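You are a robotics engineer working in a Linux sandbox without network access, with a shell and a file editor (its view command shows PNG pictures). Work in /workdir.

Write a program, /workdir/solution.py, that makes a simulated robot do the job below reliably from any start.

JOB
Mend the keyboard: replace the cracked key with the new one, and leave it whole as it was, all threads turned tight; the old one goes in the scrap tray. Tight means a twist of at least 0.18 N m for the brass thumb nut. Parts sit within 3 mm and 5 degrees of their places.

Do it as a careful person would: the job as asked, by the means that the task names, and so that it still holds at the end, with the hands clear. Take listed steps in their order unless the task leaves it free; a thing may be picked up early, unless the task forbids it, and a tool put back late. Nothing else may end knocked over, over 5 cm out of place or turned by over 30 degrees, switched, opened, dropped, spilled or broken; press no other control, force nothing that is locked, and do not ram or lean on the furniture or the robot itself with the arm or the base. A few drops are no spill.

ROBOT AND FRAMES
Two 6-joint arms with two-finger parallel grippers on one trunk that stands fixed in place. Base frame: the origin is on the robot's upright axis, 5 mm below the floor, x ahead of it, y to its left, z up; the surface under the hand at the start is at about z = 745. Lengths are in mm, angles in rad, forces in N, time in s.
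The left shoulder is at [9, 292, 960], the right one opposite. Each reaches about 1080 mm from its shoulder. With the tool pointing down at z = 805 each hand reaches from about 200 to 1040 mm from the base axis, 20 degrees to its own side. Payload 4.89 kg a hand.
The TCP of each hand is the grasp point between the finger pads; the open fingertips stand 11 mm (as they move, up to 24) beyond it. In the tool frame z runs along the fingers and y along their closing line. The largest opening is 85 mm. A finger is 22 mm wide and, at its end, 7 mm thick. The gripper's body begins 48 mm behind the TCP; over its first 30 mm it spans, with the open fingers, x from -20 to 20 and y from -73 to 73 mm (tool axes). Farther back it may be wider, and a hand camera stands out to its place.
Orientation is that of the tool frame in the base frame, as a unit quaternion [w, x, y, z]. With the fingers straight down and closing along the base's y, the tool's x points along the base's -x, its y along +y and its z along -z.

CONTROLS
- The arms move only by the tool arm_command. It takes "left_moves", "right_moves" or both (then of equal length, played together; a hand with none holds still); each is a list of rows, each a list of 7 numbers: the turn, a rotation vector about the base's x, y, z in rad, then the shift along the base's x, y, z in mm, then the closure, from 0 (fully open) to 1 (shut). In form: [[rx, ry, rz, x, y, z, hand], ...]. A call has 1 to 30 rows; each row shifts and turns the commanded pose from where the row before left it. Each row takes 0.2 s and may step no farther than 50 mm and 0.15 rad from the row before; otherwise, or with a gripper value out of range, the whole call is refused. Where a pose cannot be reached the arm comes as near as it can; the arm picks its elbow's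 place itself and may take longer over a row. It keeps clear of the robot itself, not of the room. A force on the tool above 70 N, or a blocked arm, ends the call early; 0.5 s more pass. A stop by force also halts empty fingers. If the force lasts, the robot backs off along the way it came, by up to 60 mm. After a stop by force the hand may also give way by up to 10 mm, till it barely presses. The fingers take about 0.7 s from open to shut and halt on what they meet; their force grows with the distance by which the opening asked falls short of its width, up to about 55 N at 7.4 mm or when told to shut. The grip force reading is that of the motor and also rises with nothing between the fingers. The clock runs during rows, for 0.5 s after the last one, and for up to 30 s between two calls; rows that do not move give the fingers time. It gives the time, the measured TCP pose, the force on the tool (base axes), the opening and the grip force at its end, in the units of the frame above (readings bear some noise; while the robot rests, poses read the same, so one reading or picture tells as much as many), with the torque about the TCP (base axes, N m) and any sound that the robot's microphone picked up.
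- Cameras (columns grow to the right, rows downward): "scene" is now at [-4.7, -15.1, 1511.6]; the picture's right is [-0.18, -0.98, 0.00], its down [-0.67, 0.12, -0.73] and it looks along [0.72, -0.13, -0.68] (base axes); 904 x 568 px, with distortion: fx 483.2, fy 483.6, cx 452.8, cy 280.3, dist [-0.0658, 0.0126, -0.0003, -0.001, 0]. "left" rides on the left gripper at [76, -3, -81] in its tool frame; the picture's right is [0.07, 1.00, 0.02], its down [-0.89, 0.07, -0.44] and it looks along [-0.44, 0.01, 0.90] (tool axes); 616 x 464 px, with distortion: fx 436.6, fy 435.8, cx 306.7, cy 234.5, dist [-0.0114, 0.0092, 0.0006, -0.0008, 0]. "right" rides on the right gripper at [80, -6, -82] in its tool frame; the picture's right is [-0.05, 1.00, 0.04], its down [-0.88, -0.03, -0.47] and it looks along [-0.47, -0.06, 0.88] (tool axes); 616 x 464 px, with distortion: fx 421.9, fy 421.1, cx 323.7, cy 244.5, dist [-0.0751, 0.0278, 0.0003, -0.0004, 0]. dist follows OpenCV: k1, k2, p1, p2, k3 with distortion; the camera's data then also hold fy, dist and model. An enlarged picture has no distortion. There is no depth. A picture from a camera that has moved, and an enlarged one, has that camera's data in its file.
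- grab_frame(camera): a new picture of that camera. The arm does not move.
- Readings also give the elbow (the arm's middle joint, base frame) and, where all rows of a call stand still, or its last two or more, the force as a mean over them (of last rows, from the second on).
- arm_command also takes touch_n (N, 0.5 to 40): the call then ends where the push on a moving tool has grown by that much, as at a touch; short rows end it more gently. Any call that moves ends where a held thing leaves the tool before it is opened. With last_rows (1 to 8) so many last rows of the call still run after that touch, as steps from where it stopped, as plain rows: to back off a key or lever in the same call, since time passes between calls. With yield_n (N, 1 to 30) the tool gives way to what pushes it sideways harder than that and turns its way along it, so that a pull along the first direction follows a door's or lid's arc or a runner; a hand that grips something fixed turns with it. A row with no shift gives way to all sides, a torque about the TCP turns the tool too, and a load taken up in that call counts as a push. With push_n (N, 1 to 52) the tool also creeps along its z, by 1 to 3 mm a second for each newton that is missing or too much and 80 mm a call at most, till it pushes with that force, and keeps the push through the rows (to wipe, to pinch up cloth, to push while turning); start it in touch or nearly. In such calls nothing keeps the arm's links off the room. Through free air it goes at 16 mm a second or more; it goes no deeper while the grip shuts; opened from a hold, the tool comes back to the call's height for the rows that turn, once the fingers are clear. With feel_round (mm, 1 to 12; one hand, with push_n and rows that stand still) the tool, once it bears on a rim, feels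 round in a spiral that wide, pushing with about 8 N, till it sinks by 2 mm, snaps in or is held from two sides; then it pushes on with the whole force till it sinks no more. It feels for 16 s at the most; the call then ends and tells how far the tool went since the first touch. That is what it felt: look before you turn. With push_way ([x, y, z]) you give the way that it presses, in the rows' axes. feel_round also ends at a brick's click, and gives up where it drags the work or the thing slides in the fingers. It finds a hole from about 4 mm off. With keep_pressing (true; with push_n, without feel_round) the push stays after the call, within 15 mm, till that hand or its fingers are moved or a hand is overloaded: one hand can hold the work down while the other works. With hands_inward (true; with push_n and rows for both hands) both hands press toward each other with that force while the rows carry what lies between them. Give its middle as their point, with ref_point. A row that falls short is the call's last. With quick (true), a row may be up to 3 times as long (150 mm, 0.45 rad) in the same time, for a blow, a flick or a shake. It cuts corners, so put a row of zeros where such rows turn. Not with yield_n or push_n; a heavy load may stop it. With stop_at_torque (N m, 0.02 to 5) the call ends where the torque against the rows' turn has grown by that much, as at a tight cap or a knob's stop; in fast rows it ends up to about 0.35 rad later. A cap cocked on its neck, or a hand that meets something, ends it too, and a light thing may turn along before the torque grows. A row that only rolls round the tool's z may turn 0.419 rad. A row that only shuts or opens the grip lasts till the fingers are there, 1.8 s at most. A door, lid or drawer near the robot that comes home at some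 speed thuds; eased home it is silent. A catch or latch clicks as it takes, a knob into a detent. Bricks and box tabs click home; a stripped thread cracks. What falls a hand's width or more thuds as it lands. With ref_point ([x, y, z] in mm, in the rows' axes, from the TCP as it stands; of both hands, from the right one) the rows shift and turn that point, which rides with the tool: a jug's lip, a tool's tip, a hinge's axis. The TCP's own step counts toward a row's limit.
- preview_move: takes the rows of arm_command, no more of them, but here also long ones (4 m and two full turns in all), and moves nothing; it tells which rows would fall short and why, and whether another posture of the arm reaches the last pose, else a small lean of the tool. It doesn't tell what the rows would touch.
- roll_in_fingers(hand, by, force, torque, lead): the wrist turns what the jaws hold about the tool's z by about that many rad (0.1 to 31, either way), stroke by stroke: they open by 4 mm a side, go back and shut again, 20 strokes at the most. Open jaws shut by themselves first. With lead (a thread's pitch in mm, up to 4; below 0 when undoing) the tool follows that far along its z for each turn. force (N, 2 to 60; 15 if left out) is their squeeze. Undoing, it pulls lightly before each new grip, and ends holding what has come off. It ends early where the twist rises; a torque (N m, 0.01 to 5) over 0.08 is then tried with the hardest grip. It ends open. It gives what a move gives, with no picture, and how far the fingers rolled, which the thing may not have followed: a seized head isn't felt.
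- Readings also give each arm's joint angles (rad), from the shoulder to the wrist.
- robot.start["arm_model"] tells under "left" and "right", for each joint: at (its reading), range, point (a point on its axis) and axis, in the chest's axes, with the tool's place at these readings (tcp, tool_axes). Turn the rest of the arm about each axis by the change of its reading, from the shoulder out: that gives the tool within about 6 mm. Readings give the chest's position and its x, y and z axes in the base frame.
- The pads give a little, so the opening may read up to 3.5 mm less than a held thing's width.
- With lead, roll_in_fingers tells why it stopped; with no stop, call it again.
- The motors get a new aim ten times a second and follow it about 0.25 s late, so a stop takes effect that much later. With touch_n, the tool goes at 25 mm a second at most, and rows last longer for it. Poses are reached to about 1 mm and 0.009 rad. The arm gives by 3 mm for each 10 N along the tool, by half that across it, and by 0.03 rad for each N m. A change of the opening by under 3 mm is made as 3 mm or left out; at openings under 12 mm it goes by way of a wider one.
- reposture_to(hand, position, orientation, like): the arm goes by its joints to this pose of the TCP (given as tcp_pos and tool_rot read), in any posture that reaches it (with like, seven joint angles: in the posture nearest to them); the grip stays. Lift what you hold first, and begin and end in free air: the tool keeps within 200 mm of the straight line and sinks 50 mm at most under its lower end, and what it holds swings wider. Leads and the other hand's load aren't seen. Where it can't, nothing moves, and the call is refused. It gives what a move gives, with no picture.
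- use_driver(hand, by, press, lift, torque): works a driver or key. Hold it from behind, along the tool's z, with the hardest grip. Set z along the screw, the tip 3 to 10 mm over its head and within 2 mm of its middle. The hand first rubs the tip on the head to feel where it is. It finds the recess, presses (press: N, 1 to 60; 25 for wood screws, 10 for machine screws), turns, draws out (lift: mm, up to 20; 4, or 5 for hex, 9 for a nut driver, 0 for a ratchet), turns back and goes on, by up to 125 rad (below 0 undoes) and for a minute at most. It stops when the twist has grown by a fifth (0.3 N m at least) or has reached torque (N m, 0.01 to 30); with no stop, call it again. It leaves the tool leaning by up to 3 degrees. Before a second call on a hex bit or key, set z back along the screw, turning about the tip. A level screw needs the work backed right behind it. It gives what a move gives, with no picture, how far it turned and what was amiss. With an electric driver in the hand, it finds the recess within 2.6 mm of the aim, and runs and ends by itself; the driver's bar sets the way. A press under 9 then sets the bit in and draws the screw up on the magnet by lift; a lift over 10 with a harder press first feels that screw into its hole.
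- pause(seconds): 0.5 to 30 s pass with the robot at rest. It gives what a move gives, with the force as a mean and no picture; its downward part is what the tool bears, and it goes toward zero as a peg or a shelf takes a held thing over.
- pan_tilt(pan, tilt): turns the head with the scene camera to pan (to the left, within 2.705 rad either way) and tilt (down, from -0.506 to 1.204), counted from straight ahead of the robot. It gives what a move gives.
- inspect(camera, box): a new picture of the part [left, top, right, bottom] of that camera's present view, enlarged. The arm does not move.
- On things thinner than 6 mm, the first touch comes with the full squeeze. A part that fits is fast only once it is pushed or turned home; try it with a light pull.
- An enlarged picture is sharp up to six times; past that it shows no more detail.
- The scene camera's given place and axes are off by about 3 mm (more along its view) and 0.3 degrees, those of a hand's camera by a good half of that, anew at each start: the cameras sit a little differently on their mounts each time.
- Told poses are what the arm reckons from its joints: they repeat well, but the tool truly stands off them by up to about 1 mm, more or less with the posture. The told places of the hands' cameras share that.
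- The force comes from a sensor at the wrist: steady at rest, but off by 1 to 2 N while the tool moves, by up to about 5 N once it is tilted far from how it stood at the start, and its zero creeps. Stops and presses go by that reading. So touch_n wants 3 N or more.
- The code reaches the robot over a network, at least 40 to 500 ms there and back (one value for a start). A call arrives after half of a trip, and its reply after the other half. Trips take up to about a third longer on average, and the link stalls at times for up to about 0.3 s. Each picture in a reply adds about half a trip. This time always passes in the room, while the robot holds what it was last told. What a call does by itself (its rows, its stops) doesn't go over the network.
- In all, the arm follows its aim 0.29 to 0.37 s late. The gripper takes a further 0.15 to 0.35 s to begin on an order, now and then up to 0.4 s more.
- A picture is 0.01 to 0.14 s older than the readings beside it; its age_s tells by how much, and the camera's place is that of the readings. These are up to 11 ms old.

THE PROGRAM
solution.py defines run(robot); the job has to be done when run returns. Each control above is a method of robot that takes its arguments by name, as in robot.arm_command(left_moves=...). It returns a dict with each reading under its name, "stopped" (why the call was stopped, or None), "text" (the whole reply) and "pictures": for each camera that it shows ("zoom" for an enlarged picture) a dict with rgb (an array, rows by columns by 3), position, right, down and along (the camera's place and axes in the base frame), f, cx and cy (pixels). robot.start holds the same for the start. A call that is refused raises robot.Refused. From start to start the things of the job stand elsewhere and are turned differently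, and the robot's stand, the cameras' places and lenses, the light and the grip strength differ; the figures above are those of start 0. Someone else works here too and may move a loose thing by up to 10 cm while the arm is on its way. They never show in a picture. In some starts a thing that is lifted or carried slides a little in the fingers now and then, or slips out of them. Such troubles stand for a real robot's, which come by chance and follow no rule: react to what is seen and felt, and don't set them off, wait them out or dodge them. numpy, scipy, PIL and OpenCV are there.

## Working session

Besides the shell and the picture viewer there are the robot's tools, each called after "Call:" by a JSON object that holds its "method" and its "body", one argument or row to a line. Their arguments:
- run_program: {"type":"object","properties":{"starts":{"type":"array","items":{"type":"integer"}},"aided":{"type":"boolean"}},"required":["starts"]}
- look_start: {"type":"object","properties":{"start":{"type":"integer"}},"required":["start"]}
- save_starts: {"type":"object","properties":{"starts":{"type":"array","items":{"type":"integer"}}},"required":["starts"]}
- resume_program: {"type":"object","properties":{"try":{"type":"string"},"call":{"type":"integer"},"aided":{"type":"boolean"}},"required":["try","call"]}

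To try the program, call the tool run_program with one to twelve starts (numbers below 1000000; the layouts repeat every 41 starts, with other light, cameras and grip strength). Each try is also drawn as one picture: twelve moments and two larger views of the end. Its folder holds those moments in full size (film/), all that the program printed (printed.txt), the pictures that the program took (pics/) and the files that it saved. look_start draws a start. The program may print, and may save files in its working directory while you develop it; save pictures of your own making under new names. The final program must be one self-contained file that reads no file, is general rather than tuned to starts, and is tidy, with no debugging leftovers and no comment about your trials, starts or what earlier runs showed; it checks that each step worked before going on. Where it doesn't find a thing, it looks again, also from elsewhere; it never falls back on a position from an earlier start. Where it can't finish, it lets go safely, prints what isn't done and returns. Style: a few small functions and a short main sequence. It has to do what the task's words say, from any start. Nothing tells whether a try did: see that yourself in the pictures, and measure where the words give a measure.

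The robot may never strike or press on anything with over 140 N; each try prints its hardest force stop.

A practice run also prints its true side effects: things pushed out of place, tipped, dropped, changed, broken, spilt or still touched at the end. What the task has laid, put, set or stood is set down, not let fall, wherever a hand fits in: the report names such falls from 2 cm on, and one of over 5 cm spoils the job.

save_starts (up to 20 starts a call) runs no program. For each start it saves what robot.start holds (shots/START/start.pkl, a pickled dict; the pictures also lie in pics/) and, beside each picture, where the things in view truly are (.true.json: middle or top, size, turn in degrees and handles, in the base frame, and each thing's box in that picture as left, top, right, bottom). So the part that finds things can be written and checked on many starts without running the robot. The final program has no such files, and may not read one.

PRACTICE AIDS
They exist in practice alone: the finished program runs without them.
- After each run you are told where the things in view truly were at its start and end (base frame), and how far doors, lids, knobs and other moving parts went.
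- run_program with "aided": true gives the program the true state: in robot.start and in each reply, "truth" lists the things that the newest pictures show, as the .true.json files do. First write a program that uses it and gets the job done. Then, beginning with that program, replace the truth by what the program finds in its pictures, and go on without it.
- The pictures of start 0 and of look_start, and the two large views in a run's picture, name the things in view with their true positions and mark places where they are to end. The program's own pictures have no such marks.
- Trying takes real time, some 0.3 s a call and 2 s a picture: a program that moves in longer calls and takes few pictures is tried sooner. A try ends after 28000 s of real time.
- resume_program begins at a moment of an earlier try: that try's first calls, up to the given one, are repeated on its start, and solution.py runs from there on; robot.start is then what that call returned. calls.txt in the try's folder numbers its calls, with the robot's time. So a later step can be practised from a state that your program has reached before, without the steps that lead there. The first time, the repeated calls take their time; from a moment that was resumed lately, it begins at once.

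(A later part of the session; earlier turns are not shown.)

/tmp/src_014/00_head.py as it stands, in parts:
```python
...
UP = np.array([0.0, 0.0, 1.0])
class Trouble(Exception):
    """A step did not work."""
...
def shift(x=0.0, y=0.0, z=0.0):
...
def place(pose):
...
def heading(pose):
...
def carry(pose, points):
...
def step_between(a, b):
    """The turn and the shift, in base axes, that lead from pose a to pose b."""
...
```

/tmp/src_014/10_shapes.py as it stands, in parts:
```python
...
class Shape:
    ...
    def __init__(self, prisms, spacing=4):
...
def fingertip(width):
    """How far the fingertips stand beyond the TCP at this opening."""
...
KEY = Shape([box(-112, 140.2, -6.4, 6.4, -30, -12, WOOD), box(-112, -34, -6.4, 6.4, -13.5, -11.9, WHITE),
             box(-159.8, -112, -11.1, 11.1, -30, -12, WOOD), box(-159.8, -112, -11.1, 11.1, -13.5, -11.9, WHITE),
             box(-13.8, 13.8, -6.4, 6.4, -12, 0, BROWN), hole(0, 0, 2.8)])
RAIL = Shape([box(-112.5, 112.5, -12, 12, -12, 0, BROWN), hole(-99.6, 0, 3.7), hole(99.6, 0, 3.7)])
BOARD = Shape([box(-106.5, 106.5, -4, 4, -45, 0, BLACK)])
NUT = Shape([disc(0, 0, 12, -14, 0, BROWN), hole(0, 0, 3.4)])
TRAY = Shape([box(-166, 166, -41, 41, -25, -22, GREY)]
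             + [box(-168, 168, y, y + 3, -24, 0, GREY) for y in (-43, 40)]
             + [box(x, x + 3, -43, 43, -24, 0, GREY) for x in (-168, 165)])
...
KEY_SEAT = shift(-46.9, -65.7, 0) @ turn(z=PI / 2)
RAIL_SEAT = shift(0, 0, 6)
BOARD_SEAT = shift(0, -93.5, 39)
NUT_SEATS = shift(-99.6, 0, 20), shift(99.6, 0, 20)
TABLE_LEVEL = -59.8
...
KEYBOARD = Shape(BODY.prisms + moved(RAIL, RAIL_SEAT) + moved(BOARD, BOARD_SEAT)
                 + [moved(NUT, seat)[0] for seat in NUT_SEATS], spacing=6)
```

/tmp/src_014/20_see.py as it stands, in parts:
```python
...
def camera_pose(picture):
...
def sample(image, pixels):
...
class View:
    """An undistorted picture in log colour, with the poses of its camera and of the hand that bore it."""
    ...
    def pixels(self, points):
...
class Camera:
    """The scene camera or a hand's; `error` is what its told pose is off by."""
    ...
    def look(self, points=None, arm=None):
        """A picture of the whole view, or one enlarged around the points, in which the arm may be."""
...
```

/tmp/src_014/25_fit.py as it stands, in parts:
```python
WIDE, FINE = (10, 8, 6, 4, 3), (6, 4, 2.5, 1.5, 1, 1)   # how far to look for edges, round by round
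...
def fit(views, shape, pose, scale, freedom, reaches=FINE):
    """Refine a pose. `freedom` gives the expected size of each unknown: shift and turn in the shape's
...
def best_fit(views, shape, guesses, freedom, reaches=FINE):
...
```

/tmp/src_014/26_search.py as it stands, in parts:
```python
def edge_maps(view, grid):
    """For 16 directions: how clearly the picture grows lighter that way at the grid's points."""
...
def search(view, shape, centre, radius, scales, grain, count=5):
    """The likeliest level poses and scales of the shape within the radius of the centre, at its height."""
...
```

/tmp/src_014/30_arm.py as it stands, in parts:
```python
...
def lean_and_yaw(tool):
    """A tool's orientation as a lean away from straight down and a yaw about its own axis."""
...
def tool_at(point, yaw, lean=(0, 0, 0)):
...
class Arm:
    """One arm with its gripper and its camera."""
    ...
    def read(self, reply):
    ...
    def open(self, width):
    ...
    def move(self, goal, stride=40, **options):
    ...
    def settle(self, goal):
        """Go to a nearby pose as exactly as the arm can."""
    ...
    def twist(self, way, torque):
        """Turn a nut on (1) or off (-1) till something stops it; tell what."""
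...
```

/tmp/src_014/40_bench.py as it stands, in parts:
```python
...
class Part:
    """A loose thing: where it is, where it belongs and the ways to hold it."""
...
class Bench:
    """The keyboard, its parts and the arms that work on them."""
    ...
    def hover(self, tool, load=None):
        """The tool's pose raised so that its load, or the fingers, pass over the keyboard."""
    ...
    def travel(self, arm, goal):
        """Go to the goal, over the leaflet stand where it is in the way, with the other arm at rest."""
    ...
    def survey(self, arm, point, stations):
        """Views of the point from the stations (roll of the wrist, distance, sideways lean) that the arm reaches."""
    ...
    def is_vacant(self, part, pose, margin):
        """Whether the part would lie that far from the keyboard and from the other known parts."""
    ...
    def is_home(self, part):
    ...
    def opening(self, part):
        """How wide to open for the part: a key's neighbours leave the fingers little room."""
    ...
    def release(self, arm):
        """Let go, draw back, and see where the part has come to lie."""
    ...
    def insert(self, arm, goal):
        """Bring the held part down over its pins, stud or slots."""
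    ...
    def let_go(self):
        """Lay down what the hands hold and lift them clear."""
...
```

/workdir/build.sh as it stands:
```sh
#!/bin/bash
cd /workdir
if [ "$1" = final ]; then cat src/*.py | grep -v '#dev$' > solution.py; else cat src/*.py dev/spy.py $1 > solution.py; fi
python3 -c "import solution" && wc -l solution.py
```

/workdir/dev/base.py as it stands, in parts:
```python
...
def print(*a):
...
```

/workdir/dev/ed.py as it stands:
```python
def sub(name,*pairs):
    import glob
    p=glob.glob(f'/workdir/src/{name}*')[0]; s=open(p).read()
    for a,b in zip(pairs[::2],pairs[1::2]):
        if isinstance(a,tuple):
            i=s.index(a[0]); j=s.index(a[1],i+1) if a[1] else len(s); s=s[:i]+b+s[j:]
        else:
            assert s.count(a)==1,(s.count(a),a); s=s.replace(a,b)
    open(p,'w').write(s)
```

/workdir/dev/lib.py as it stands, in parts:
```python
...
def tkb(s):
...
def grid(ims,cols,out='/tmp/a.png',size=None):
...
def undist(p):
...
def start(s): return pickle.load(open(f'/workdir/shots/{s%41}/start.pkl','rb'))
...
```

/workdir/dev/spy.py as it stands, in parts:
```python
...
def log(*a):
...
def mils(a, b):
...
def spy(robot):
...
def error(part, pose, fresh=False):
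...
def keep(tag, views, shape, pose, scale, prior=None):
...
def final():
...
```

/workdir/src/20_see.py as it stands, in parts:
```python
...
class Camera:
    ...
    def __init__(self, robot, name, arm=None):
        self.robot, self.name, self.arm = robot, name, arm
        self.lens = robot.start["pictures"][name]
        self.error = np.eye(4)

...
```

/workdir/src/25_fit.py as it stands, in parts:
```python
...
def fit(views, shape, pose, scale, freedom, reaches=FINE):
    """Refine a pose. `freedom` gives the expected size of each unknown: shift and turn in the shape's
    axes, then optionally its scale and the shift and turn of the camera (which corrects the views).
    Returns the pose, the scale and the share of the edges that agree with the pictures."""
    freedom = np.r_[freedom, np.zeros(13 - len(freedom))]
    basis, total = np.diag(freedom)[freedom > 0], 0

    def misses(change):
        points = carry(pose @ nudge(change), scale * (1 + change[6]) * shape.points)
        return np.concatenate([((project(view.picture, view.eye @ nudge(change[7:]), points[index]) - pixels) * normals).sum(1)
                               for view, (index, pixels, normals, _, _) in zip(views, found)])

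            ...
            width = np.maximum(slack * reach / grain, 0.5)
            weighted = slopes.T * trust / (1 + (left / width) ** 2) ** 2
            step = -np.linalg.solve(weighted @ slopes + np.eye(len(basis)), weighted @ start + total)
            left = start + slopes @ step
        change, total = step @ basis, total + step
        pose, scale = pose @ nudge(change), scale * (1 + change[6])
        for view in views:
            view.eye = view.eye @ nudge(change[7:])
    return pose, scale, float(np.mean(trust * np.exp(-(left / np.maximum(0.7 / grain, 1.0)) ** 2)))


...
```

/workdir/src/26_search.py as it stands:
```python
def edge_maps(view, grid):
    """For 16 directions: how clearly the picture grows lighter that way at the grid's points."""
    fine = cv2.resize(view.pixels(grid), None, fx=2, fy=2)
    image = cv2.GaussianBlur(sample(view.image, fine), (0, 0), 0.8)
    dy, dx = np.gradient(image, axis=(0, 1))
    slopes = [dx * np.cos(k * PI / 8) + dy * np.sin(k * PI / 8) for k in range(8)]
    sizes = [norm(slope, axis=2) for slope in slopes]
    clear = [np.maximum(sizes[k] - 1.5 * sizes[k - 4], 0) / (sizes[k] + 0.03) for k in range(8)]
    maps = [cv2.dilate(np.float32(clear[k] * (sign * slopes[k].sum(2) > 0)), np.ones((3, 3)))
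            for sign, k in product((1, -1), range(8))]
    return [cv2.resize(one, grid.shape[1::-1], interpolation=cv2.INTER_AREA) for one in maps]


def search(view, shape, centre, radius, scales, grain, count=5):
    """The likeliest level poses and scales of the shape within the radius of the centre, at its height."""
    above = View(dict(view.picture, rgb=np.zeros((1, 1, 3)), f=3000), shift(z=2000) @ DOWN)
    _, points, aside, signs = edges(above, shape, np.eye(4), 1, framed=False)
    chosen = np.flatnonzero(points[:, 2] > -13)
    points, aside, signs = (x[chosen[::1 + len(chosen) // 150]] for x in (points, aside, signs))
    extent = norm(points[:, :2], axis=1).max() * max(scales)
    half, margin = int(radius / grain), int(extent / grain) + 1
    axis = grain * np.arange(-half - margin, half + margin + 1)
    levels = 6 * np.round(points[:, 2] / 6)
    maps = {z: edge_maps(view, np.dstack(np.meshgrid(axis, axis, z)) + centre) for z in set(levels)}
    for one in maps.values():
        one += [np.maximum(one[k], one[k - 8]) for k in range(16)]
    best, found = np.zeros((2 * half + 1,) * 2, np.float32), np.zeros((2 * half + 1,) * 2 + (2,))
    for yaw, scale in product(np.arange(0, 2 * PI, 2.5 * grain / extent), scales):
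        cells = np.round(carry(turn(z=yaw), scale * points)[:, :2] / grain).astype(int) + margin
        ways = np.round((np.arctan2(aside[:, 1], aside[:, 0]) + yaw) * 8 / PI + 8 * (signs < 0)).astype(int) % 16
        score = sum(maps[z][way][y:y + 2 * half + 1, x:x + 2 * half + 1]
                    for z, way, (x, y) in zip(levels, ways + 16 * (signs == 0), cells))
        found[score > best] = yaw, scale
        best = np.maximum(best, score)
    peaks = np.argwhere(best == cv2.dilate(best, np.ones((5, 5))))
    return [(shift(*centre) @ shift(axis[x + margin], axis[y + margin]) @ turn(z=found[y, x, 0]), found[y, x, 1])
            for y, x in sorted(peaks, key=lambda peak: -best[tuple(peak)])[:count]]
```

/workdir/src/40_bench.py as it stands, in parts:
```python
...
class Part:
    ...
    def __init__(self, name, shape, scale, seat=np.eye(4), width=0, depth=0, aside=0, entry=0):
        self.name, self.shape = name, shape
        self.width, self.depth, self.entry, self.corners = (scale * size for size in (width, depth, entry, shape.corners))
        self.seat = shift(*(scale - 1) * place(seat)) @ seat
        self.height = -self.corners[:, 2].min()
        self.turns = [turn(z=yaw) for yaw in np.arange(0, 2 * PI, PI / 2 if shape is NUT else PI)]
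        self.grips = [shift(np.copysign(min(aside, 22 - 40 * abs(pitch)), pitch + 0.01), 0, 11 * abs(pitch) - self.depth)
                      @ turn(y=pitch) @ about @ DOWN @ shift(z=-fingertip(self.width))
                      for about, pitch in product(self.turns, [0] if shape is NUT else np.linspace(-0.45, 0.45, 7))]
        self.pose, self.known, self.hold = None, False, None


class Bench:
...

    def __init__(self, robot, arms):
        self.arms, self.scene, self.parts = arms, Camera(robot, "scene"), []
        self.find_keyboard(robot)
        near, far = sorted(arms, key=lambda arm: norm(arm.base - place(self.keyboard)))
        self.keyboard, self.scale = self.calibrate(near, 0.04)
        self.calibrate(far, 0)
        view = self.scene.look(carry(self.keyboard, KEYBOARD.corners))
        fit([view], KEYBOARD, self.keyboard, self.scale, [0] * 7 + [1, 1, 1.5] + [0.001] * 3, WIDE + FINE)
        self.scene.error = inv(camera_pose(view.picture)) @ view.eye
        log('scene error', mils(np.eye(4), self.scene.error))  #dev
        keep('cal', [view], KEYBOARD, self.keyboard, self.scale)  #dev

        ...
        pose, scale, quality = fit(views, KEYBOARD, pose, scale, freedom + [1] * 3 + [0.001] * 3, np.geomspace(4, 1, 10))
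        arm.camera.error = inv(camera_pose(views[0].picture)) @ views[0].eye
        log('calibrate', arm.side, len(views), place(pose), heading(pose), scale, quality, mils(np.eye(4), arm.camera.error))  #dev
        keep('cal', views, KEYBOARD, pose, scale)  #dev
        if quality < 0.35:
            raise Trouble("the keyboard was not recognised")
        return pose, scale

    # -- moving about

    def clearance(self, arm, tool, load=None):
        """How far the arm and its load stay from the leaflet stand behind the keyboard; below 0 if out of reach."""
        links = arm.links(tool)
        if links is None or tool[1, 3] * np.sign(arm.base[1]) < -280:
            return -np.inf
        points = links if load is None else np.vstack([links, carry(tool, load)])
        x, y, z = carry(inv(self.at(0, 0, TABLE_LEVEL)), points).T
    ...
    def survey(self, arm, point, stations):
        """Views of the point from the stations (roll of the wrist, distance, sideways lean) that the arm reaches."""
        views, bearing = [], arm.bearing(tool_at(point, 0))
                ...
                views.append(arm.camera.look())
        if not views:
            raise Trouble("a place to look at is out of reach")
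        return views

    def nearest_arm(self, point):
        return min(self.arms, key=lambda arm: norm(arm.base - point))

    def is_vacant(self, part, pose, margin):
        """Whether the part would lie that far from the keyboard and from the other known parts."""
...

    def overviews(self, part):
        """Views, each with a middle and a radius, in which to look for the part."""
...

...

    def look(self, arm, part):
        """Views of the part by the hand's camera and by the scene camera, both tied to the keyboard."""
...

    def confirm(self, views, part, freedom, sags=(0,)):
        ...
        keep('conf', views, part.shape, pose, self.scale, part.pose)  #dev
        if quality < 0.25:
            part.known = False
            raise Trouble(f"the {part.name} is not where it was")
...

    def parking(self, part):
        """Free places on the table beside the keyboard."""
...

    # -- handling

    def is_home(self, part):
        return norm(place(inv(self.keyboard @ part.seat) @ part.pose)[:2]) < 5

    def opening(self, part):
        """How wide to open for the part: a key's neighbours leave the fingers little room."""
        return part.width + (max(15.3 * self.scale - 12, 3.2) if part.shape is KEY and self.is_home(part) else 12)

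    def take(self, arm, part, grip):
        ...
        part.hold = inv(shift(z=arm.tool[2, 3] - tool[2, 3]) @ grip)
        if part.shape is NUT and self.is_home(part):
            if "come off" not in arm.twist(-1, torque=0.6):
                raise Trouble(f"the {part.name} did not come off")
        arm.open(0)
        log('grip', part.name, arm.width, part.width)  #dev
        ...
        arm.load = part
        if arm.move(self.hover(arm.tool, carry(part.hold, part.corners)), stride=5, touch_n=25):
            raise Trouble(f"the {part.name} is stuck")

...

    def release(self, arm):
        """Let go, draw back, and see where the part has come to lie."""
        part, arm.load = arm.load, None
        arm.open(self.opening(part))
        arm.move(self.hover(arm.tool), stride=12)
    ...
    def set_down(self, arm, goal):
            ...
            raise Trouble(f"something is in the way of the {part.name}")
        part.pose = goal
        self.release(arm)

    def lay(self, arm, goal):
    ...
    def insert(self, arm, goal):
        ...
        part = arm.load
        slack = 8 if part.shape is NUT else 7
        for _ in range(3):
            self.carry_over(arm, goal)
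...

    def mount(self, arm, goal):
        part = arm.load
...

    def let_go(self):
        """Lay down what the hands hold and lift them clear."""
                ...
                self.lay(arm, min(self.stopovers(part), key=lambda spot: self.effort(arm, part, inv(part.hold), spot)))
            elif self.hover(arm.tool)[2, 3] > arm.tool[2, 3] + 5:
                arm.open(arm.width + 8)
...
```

View /tmp/a.png

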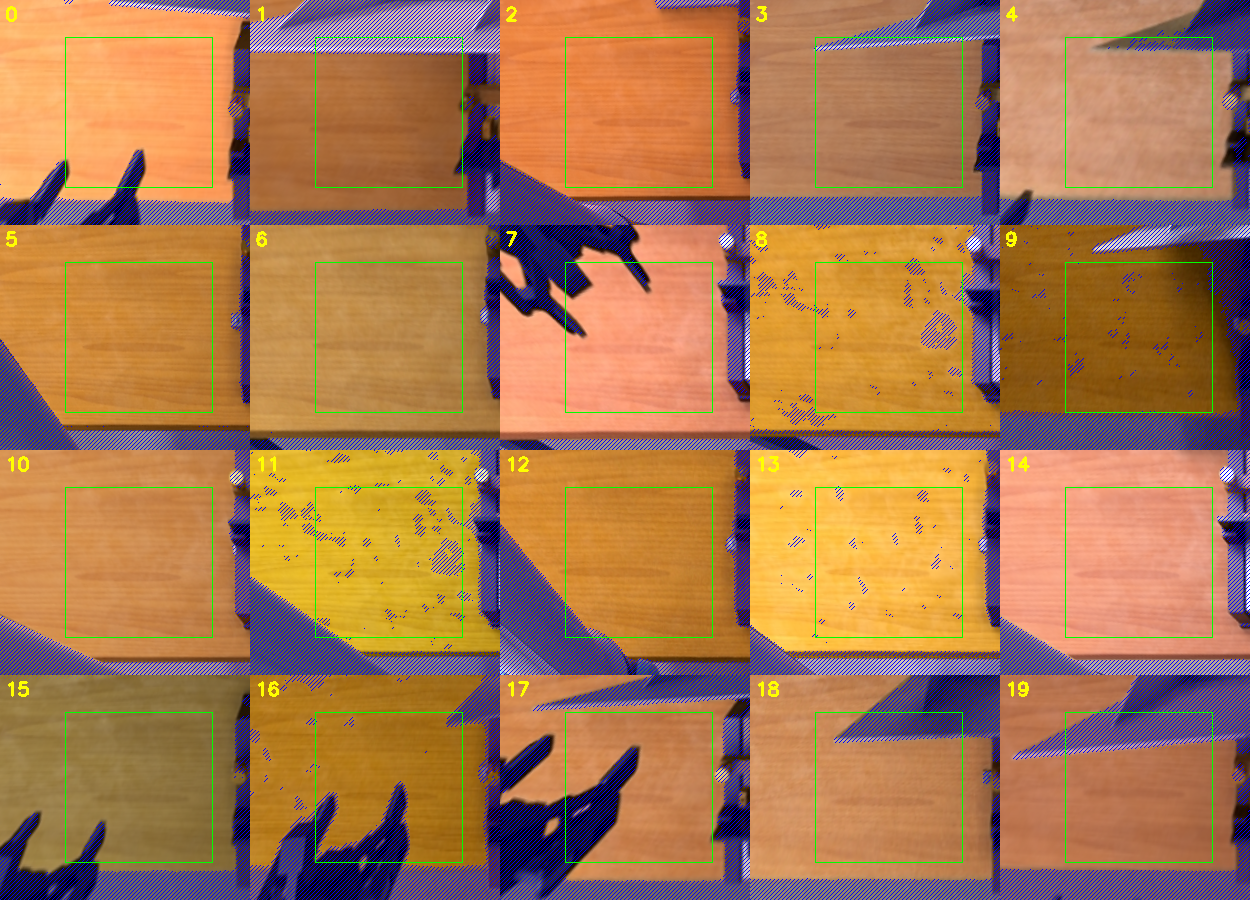

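```bash
cd /workdir && cat > /tmp/e1.py <<'E'
exec(open('/workdir/dev/ed.py').read())
sub('20','''        self.lens = robot.start["pictures"][name]
''','''        self.lens = robot.grab_frame(camera=name)["pictures"][name]
''')
sub('25','''    Returns the pose, the scale and the share of the edges that agree with the pictures."""''',
'''    Returns the pose, the scale and the share of the edges that agree with the pictures:
    of those along the shape or of those across it, whichever is less."""''',
'''    return pose, scale, float(np.mean(trust * np.exp(-(left / np.maximum(0.7 / grain, 1.0)) ** 2)))
''','''    agreement = trust * np.exp(-(left / np.maximum(0.7 / grain, 1.0)) ** 2)
    along = shape.tangents[np.concatenate([x[0] for x in found]), 0] ** 2
    return pose, scale, min(agreement @ share / (share.sum() + 1) for share in (along, 1 - along))
''')
sub('26','''def search(view, shape, centre, radius, scales, grain, count=5):''','''def search(views, shape, centre, radius, scales, grain, count=5):''',
'View(dict(view.picture, rgb','View(dict(views[0].picture, rgb',
'''    maps = {z: edge_maps(view, np.dstack(np.meshgrid(axis, axis, z)) + centre) for z in set(levels)}
    for one in maps.values():
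        one += [np.maximum(one[k], one[k - 8]) for k in range(16)]
''','''    maps = {z: sum(edge_maps(view, np.dstack(np.meshgrid(axis, axis, z)) + centre) for view in views) for z in set(levels)}
''',
'''    """For 16 directions: how clearly the picture grows lighter that way at the grid's points."""''',
'''    """How clearly the picture grows lighter at the grid's points: in 16 directions, then in these or their opposites."""''',
'''    return [cv2.resize(one, grid.shape[1::-1], interpolation=cv2.INTER_AREA) for one in maps]
''','''    maps = [cv2.resize(one, grid.shape[1::-1], interpolation=cv2.INTER_AREA) for one in maps]
    return np.array(maps + [np.maximum(maps[k], maps[k - 8]) for k in range(16)])
''')
sub('40',
'''        self.pose, self.known, self.hold = None, False, None
''','''        self.likeness = 0.45 if shape is NUT else 0.27
        self.pose, self.known, self.hold, self.screwed = None, False, None, shape is NUT
''',
('    def __init__(self, robot, arms):','    # -- moving about'),
'''    def __init__(self, robot):
        self.robot, self.arms, self.parts = robot, [Arm(robot, side) for side in ("left", "right")], []
        self.scene = self.overview = self.keyboard = self.seen = self.scale = None

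    def add(self, name, shape, mounted=True, **details):
        part = Part(name, shape, self.scale, **details)
        if mounted:
            part.pose, part.known = self.keyboard @ part.seat, True
        self.parts.append(part)
        return part

    def at(self, x, y, z):
        return self.keyboard @ shift(*self.scale * np.array([x, y, z]))

    # -- getting to know the bench

    def find_keyboard(self):
        """Look for the keyboard with the scene camera, turning the head if need be."""
        for arm in self.arms:
            arm.move(shift(z=arm.rest[2, 3] - arm.tool[2, 3]) @ arm.tool)
            arm.move(arm.rest)
        for pan in None, 0, 0.5, -0.5:
            if pan is not None:
                self.robot.pan_tilt(pan=pan, tilt=0.85)
            self.scene = Camera(self.robot, "scene")
            self.overview = self.scene.look()
            guesses = search([self.overview], KEYBOARD, [680, 0, 745 - TABLE_LEVEL], 400, np.arange(0.92, 1.13, 0.04), 4)
            pose, scale, quality = best_fit([self.overview], KEYBOARD, guesses, [5, 5, 0, 0, 0, 0.05, 0.05], WIDE)
            log('scene keyboard', place(pose), heading(pose), scale, quality)  #dev
            if quality > 0.4:
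                self.keyboard, self.scale = pose, scale
                return
        raise Trouble("the keyboard was not found")

    def calibrate_hand(self, arm, scale_freedom):
        """Find how the hand's camera truly sits by viewing the keyboard. Returns the keyboard's pose and scale."""
        point, freedom = place(self.at(0, -70, 0)), [9, 9, 9, 0, 0, 0.05, scale_freedom]
        views = self.survey(arm, point, [(-2.4, 360, 0), (0.8, 360, 0)])
        poses = [best_fit([view], KEYBOARD, search([view], KEYBOARD, place(self.keyboard), 30, [self.scale], 2, 3),
                          [3, 3, 5, 0, 0, 0.02])[0] for view in views]
        if not poses:
            raise Trouble("the keyboard is out of reach")
        offset = (place(poses[-1]) - place(poses[0])) / 2
        correction, sight = shift(*offset @ views[0].eye[:3, :3]), place(poses[0]) - place(views[0].eye)
        views += self.survey(arm, point, [(2.4, 170, 0), (0, 230, -0.45), (0, 230, 0.45), (-0.8, 170, 0)])
        for view in views:
            view.eye = view.eye @ correction
        guesses = [(shift(*offset + k * sight) @ poses[0], (1 + k) * self.scale) for k in {-scale_freedom, 0, scale_freedom}]
        pose, scale, _ = best_fit(views, KEYBOARD, guesses, freedom, (4, 3, 2))
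        pose, scale, quality = fit(views, KEYBOARD, pose, scale, freedom + [1] * 3 + [0.001] * 3, np.geomspace(4, 1, 10))
        log('calibrate', arm.side, len(views), place(pose), heading(pose), scale, quality, mils(np.eye(4), inv(camera_pose(views[0].picture)) @ views[0].eye))  #dev
        keep('cal', views, KEYBOARD, pose, scale)  #dev
        arm.camera.error = inv(camera_pose(views[0].picture)) @ views[0].eye
        if quality < 0.35:
            raise Trouble("the keyboard was not recognised")
        return pose, scale

    def calibrate(self):
        """Measure the keyboard, and make the three cameras agree on it."""
        near, far = self.arms_by_distance(place(self.keyboard))
        self.keyboard, self.scale = self.calibrate_hand(near, 0.025)
        self.calibrate_hand(far, 0)
        self.travel(far, far.rest)
        view = self.scene.look(carry(self.keyboard, KEYBOARD.corners))
        fit([view], KEYBOARD, self.keyboard, self.scale, [0] * 7 + [1, 1, 1.5] + [0.001] * 3, WIDE + FINE)
        self.scene.error = inv(camera_pose(view.picture)) @ view.eye
        log('scene error', mils(np.eye(4), self.scene.error))  #dev
        keep('cal', [view], KEYBOARD, self.keyboard, self.scale)  #dev

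''',
'''        if not views:
            raise Trouble("a place to look at is out of reach")
''','',
('    def nearest_arm','    def is_vacant'),
'''    def arms_by_distance(self, point):
        return sorted(self.arms, key=lambda arm: norm(arm.base - point))

    def close_views(self, part, point):
        """Views of the point from several sides, by the nearest hand that can take them."""
        for arm in self.arms_by_distance(point):
            views = self.survey(arm, point, [(roll, 220 + 0.6 * part.corners.max(), 0) for roll in (-1.9, 0, 1.9)])
            if len(views) > 1:
                return views
        return []

''',
('    def overviews','    def look(self, arm, part)'),
'''    def may_lie(self, part, pose):
        """Whether the part can be at the pose: not where its twin is, nor inside the keyboard."""
        twins = [other for other in self.parts if other.shape is part.shape and other.known]
        middle = carry(inv(self.keyboard) @ pose, part.corners.mean(0)) / self.scale
        inside = np.all(abs(middle[:2] - [0, -75]) < [110, 150]) and middle[2] < -10
        return (all(norm(place(pose) - place(twin.pose)) > 15 for twin in twins)
                and (not inside or self.is_home(part, pose)))

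    def spot(self, part, views, point, radius, floors):
        """The pose that fits the views best, within the radius of the point and on one of the floors, and its quality."""
        fits = [(np.eye(4), 0)]
        for floor in floors:
            centre = [*point[:2], self.at(0, 0, floor)[2, 3] + part.height]
            guesses = [guess for guess in search(views, part.shape, centre, radius, [self.scale], 2.5, 40)
                       if self.may_lie(part, guess[0])]
            tilt = 0.1 * (len(views) > 1)
            fits += [fit(views, part.shape, *guess, [5, 5, 2 + 50 * tilt, tilt, tilt, 0.05], WIDE + FINE[2:])[::2]
                     for guess in guesses[:4]]
        pose, quality = max(fits, key=lambda found: found[1] * self.may_lie(part, found[0]))
        log('spotted', part.name, len(views), place(inv(self.keyboard) @ pose), heading(inv(self.keyboard) @ pose), quality, error(part, pose))  #dev
        keep('spot', views, part.shape, pose, self.scale, point)  #dev
        return pose, quality

    def whereabouts(self, part):
        """Points near which to look for the part: where it last was, where the scene camera spots it, then all round."""
        if part.pose is not None:
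            yield np.r_[place(part.pose)[:2], self.at(0, 0, -20)[2, 3]]
        for arm in self.arms:
            self.travel(arm, arm.rest)
        sides = [place(self.at(x, -50, TABLE_LEVEL)) for x in (300, -300)]
        views = [self.scene.look(side + 330 * np.array([[1, 0, 0], [0, 1, 0], [-1, 0, 0], [0, -1, 0]])) for side in sides]
        spotted = [self.spot(part, [view], side, 200, [TABLE_LEVEL + 3]) for view, side in zip(views, sides)]
        yield from (place(pose) for pose, quality in sorted(spotted, key=lambda found: -found[1]) if quality > 0.2)
        yield from (place(self.at(x, y, -20)) for x, y in product((200, 400, 0, -200, -400), (-10, -180)))

    def locate(self, part):
        """Find the part, on the table or on the keyboard, unless its place is known."""
        if part.known:
            return
        for point in self.whereabouts(part):
            views = self.close_views(part, point)
            handled = part.hold is not None and abs(carry(inv(self.keyboard), point)[0]) < 180
            floors = [TABLE_LEVEL + 3] + [-30, -12, 0, 14] * handled
            pose, quality = self.spot(part, views, point, 125, floors * bool(views))
            if quality > part.likeness + 0.05:
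                alike = [pose] if part.shape is KEY or part.pose is None else [pose @ about for about in part.turns]
                part.pose, part.known = min(alike, key=lambda one: len(alike) > 1 and norm(one - part.pose)), True
                return
        raise Trouble(f"the {part.name} was not found")

''',
'''        if quality < 0.25:
''','''        if quality < part.likeness:
''',
('    def parking','    # -- handling'),
'''    def is_bare(self, part, pose):
        """Whether the table showed one even colour where the part would lie."""
        foot = np.dstack(np.meshgrid(np.linspace(-1, 1, 30) * (part.corners.max() + 10), np.arange(-20, 21, 5), -part.height))
        colours = sample(self.overview.image, self.overview.pixels(carry(pose, foot)))
        return np.percentile(norm(colours - np.median(colours, axis=(0, 1)), axis=2), 95) < 0.45

    def parking(self, part):
        """Free places on the table beside the keyboard."""
        level = TABLE_LEVEL + part.height / self.scale
        side = -165 - abs(part.corners).max()
        spots = [self.at(side - x, y, level) for x, y in product((10, 85), range(-180, 20, 65))]
        spots = [spot for spot in spots if self.is_vacant(part, spot, 40)]
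        log('parking', part.name, [int(self.is_bare(part, spot)) for spot in spots])  #dev
        return [spot @ about for spot in [spot for spot in spots if self.is_bare(part, spot)] or spots for about in part.turns]

''',
'''    def is_home(self, part):
        return norm(place(inv(self.keyboard @ part.seat) @ part.pose)[:2]) < 5
''','''    def is_home(self, part, pose):
        return norm(place(inv(self.keyboard @ part.seat) @ pose)[:2]) < 5
''',
'self.is_home(part) else 12','self.is_home(part, part.pose) else 12',
'''        if part.shape is NUT and self.is_home(part):
            if "come off" not in arm.twist(-1, torque=0.6):
                raise Trouble(f"the {part.name} did not come off")
''','''        if part.screwed and "come off" not in arm.twist(-1, torque=0.6):
            raise Trouble(f"the {part.name} did not come off")
        part.screwed = False
''',
'''        if arm.move(self.hover(arm.tool, carry(part.hold, part.corners)), stride=5, touch_n=25):
''','''        if arm.move(self.hover(arm.tool, carry(part.hold, part.corners)), stride=5, touch_n=20):
            arm.load, part.screwed = None, part.shape is NUT
''',
'''        slack = 8 if part.shape is NUT else 7
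''','''        slack = 10.5 * self.scale if part.shape is NUT else 7
''',
('    def mount','    def let_go'),
'''    def screw_on(self, arm, nut):
        """Grip the nut anew, deep and true to its stud, and turn it tight."""
        arm.load, nut.screwed = None, True
        arm.open(self.opening(nut))
        point = place(self.seen @ nut.seat) + (6 - nut.depth + fingertip(nut.width)) * UP
        arm.settle(tool_at(point, lean_and_yaw(arm.tool)[1]))
        if "rose" not in arm.twist(1, torque=0.3):
            raise Trouble(f"the {nut.name} did not get tight")

    def mount(self, arm, goal):
        part = arm.load
        self.insert(arm, goal)
        if part.shape is NUT:
            self.screw_on(arm, part)
        self.release(arm, part)
        miss = step_between(np.eye(4), inv(self.seen @ part.seat) @ part.pose)
        log('mounted', part.name, mils(np.eye(4), inv(self.seen @ part.seat) @ part.pose))  #dev
        if np.any(abs(miss) > [0.08, 0.04, 0.04, 2.5, 2.5, 3.5]):
            raise Trouble(f"the {part.name} does not sit in its place")

''',
'''    def release(self, arm):
        """Let go, draw back, and see where the part has come to lie."""
        part, arm.load = arm.load, None
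''','''    def release(self, arm, part):
        """Let go, draw back, and see where the part has come to lie."""
        arm.load = None
''',
'''        part.pose = goal
        self.release(arm)
''','''        part.pose = goal
        self.release(arm, part)
''',
'''            elif self.hover(arm.tool)[2, 3] > arm.tool[2, 3] + 5:''','''            elif self.parts and self.hover(arm.tool)[2, 3] > arm.tool[2, 3] + 5:''')
open('/workdir/src/50_main.py','w').write('''# ---------------------------------------------------------------- the job

def persist(bench, step, *parts):
    """Do a step; after a mishap, free the hands, look for its parts again and begin it anew."""
    for tries_left in range(5, -1, -1):
        try:
            bench.let_go()
            return step(*parts)
        except Trouble as trouble:
            log('!! TROUBLE', trouble)  #dev
            if not tries_left:
                raise


def mend(bench):
    bench.find_keyboard()
    persist(bench, bench.calibrate)
    board = bench.add("name board", BOARD, seat=BOARD_SEAT, width=8, depth=26, entry=22)
    nuts = [bench.add("thumb nut", NUT, seat=seat, width=24, depth=12, entry=14) for seat in NUT_SEATS]
    rail = bench.add("stop rail", RAIL, seat=RAIL_SEAT, width=24, depth=11, entry=26)
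    old = bench.add("cracked key", KEY, seat=KEY_SEAT, width=12.8, depth=11, aside=14.5)
    new = bench.add("new key", KEY, mounted=False, seat=KEY_SEAT, width=12.8, depth=13, entry=26)
    tray = bench.add("scrap tray", TRAY, mounted=False)
    for part in board, *nuts, rail:
        persist(bench, bench.take_off, part)
    persist(bench, bench.scrap, old, tray)
    for part in new, rail, *nuts, board:
        persist(bench, bench.put_on, part)


def run(robot):
    spy(robot)  #dev
    bench = Bench(robot)
    try:
        mend(bench)
        for arm in bench.arms:
            bench.travel(arm, arm.rest)
        print("Done.")
    except Trouble as trouble:
        print("Not done:", trouble)
    final()  #dev
''')
E
python3 /tmp/e1.py && sed -i "/for c in ('scene', 'left', 'right'):/,+1d" dev/spy.py && ./build.sh && cat > /tmp/t.py <<'E'
exec(open('/workdir/dev/lib.py').read())
for run in ['014_start5','014_start16']:
    for f in fits(run):
        if f['tag']=='cal': print(run,fit(views(f),KEYBOARD,f['pose'],f['sc'],[1,1,1],(1,))[2])
for s in range(0,20):
    p=undist(start(s)['pictures']['scene']); v=View(p,camera_pose(p)); T,S=tkb(s)
    g=search([v],KEYBOARD,[680,0,804.8],400,np.arange(.92,1.13,.04),4)
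    r=[fit([v],KEYBOARD,*x,[5,5,0,0,0,.05,.05],WIDE) for x in g]
    print(s,[('%.2f'%x[2],int(norm(place(x[0])-place(T)))) for x in sorted(r,key=lambda x:-x[2])[:2]])
E
python3 /tmp/t.py
```

```text
964 solution.py
014_start5 0.5912102146505183
014_start5 0.4698551384129974
014_start5 0.5316941370488073
014_start16 0.6385985659098916
014_start16 0.5689391160812234
014_start16 0.5127937620355776
0 [('0.65', 12), ('0.35', 6)]
1 [('0.52', 12), ('0.38', 16)]
2 [('0.64', 5), ('0.30', 14)]
3 [('0.68', 6), ('0.49', 32)]
4 [('0.56', 12), ('0.39', 35)]
5 [('0.62', 6), ('0.30', 17)]
6 [('0.60', 10), ('0.58', 11)]
7 [('0.64', 14), ('0.46', 29)]
8 [('0.54', 9), ('0.30', 8)]
9 [('0.61', 5), ('0.35', 11)]
10 [('0.63', 13), ('0.41', 25)]
11 [('0.66', 14), ('0.31', 38)]
12 [('0.60', 18), ('0.32', 224)]
13 [('0.65', 14), ('0.60', 14)]
14 [('0.67', 18), ('0.33', 27)]
15 [('0.57', 9), ('0.28', 23)]
16 [('0.66', 8), ('0.48', 29)]
17 [('0.60', 16), ('0.45', 32)]
18 [('0.59', 8), ('0.33', 74)]
19 [('0.55', 12), ('0.29', 51)]
```

```bash
cd /workdir && python3 - <<'E'
exec(open('/workdir/dev/ed.py').read())
sub('40','handled = part.hold is not None and','handled = part.pose is not None and','if quality < 0.35:','if quality < 0.3:')
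E
./build.sh
```

```text
964 solution.py
```

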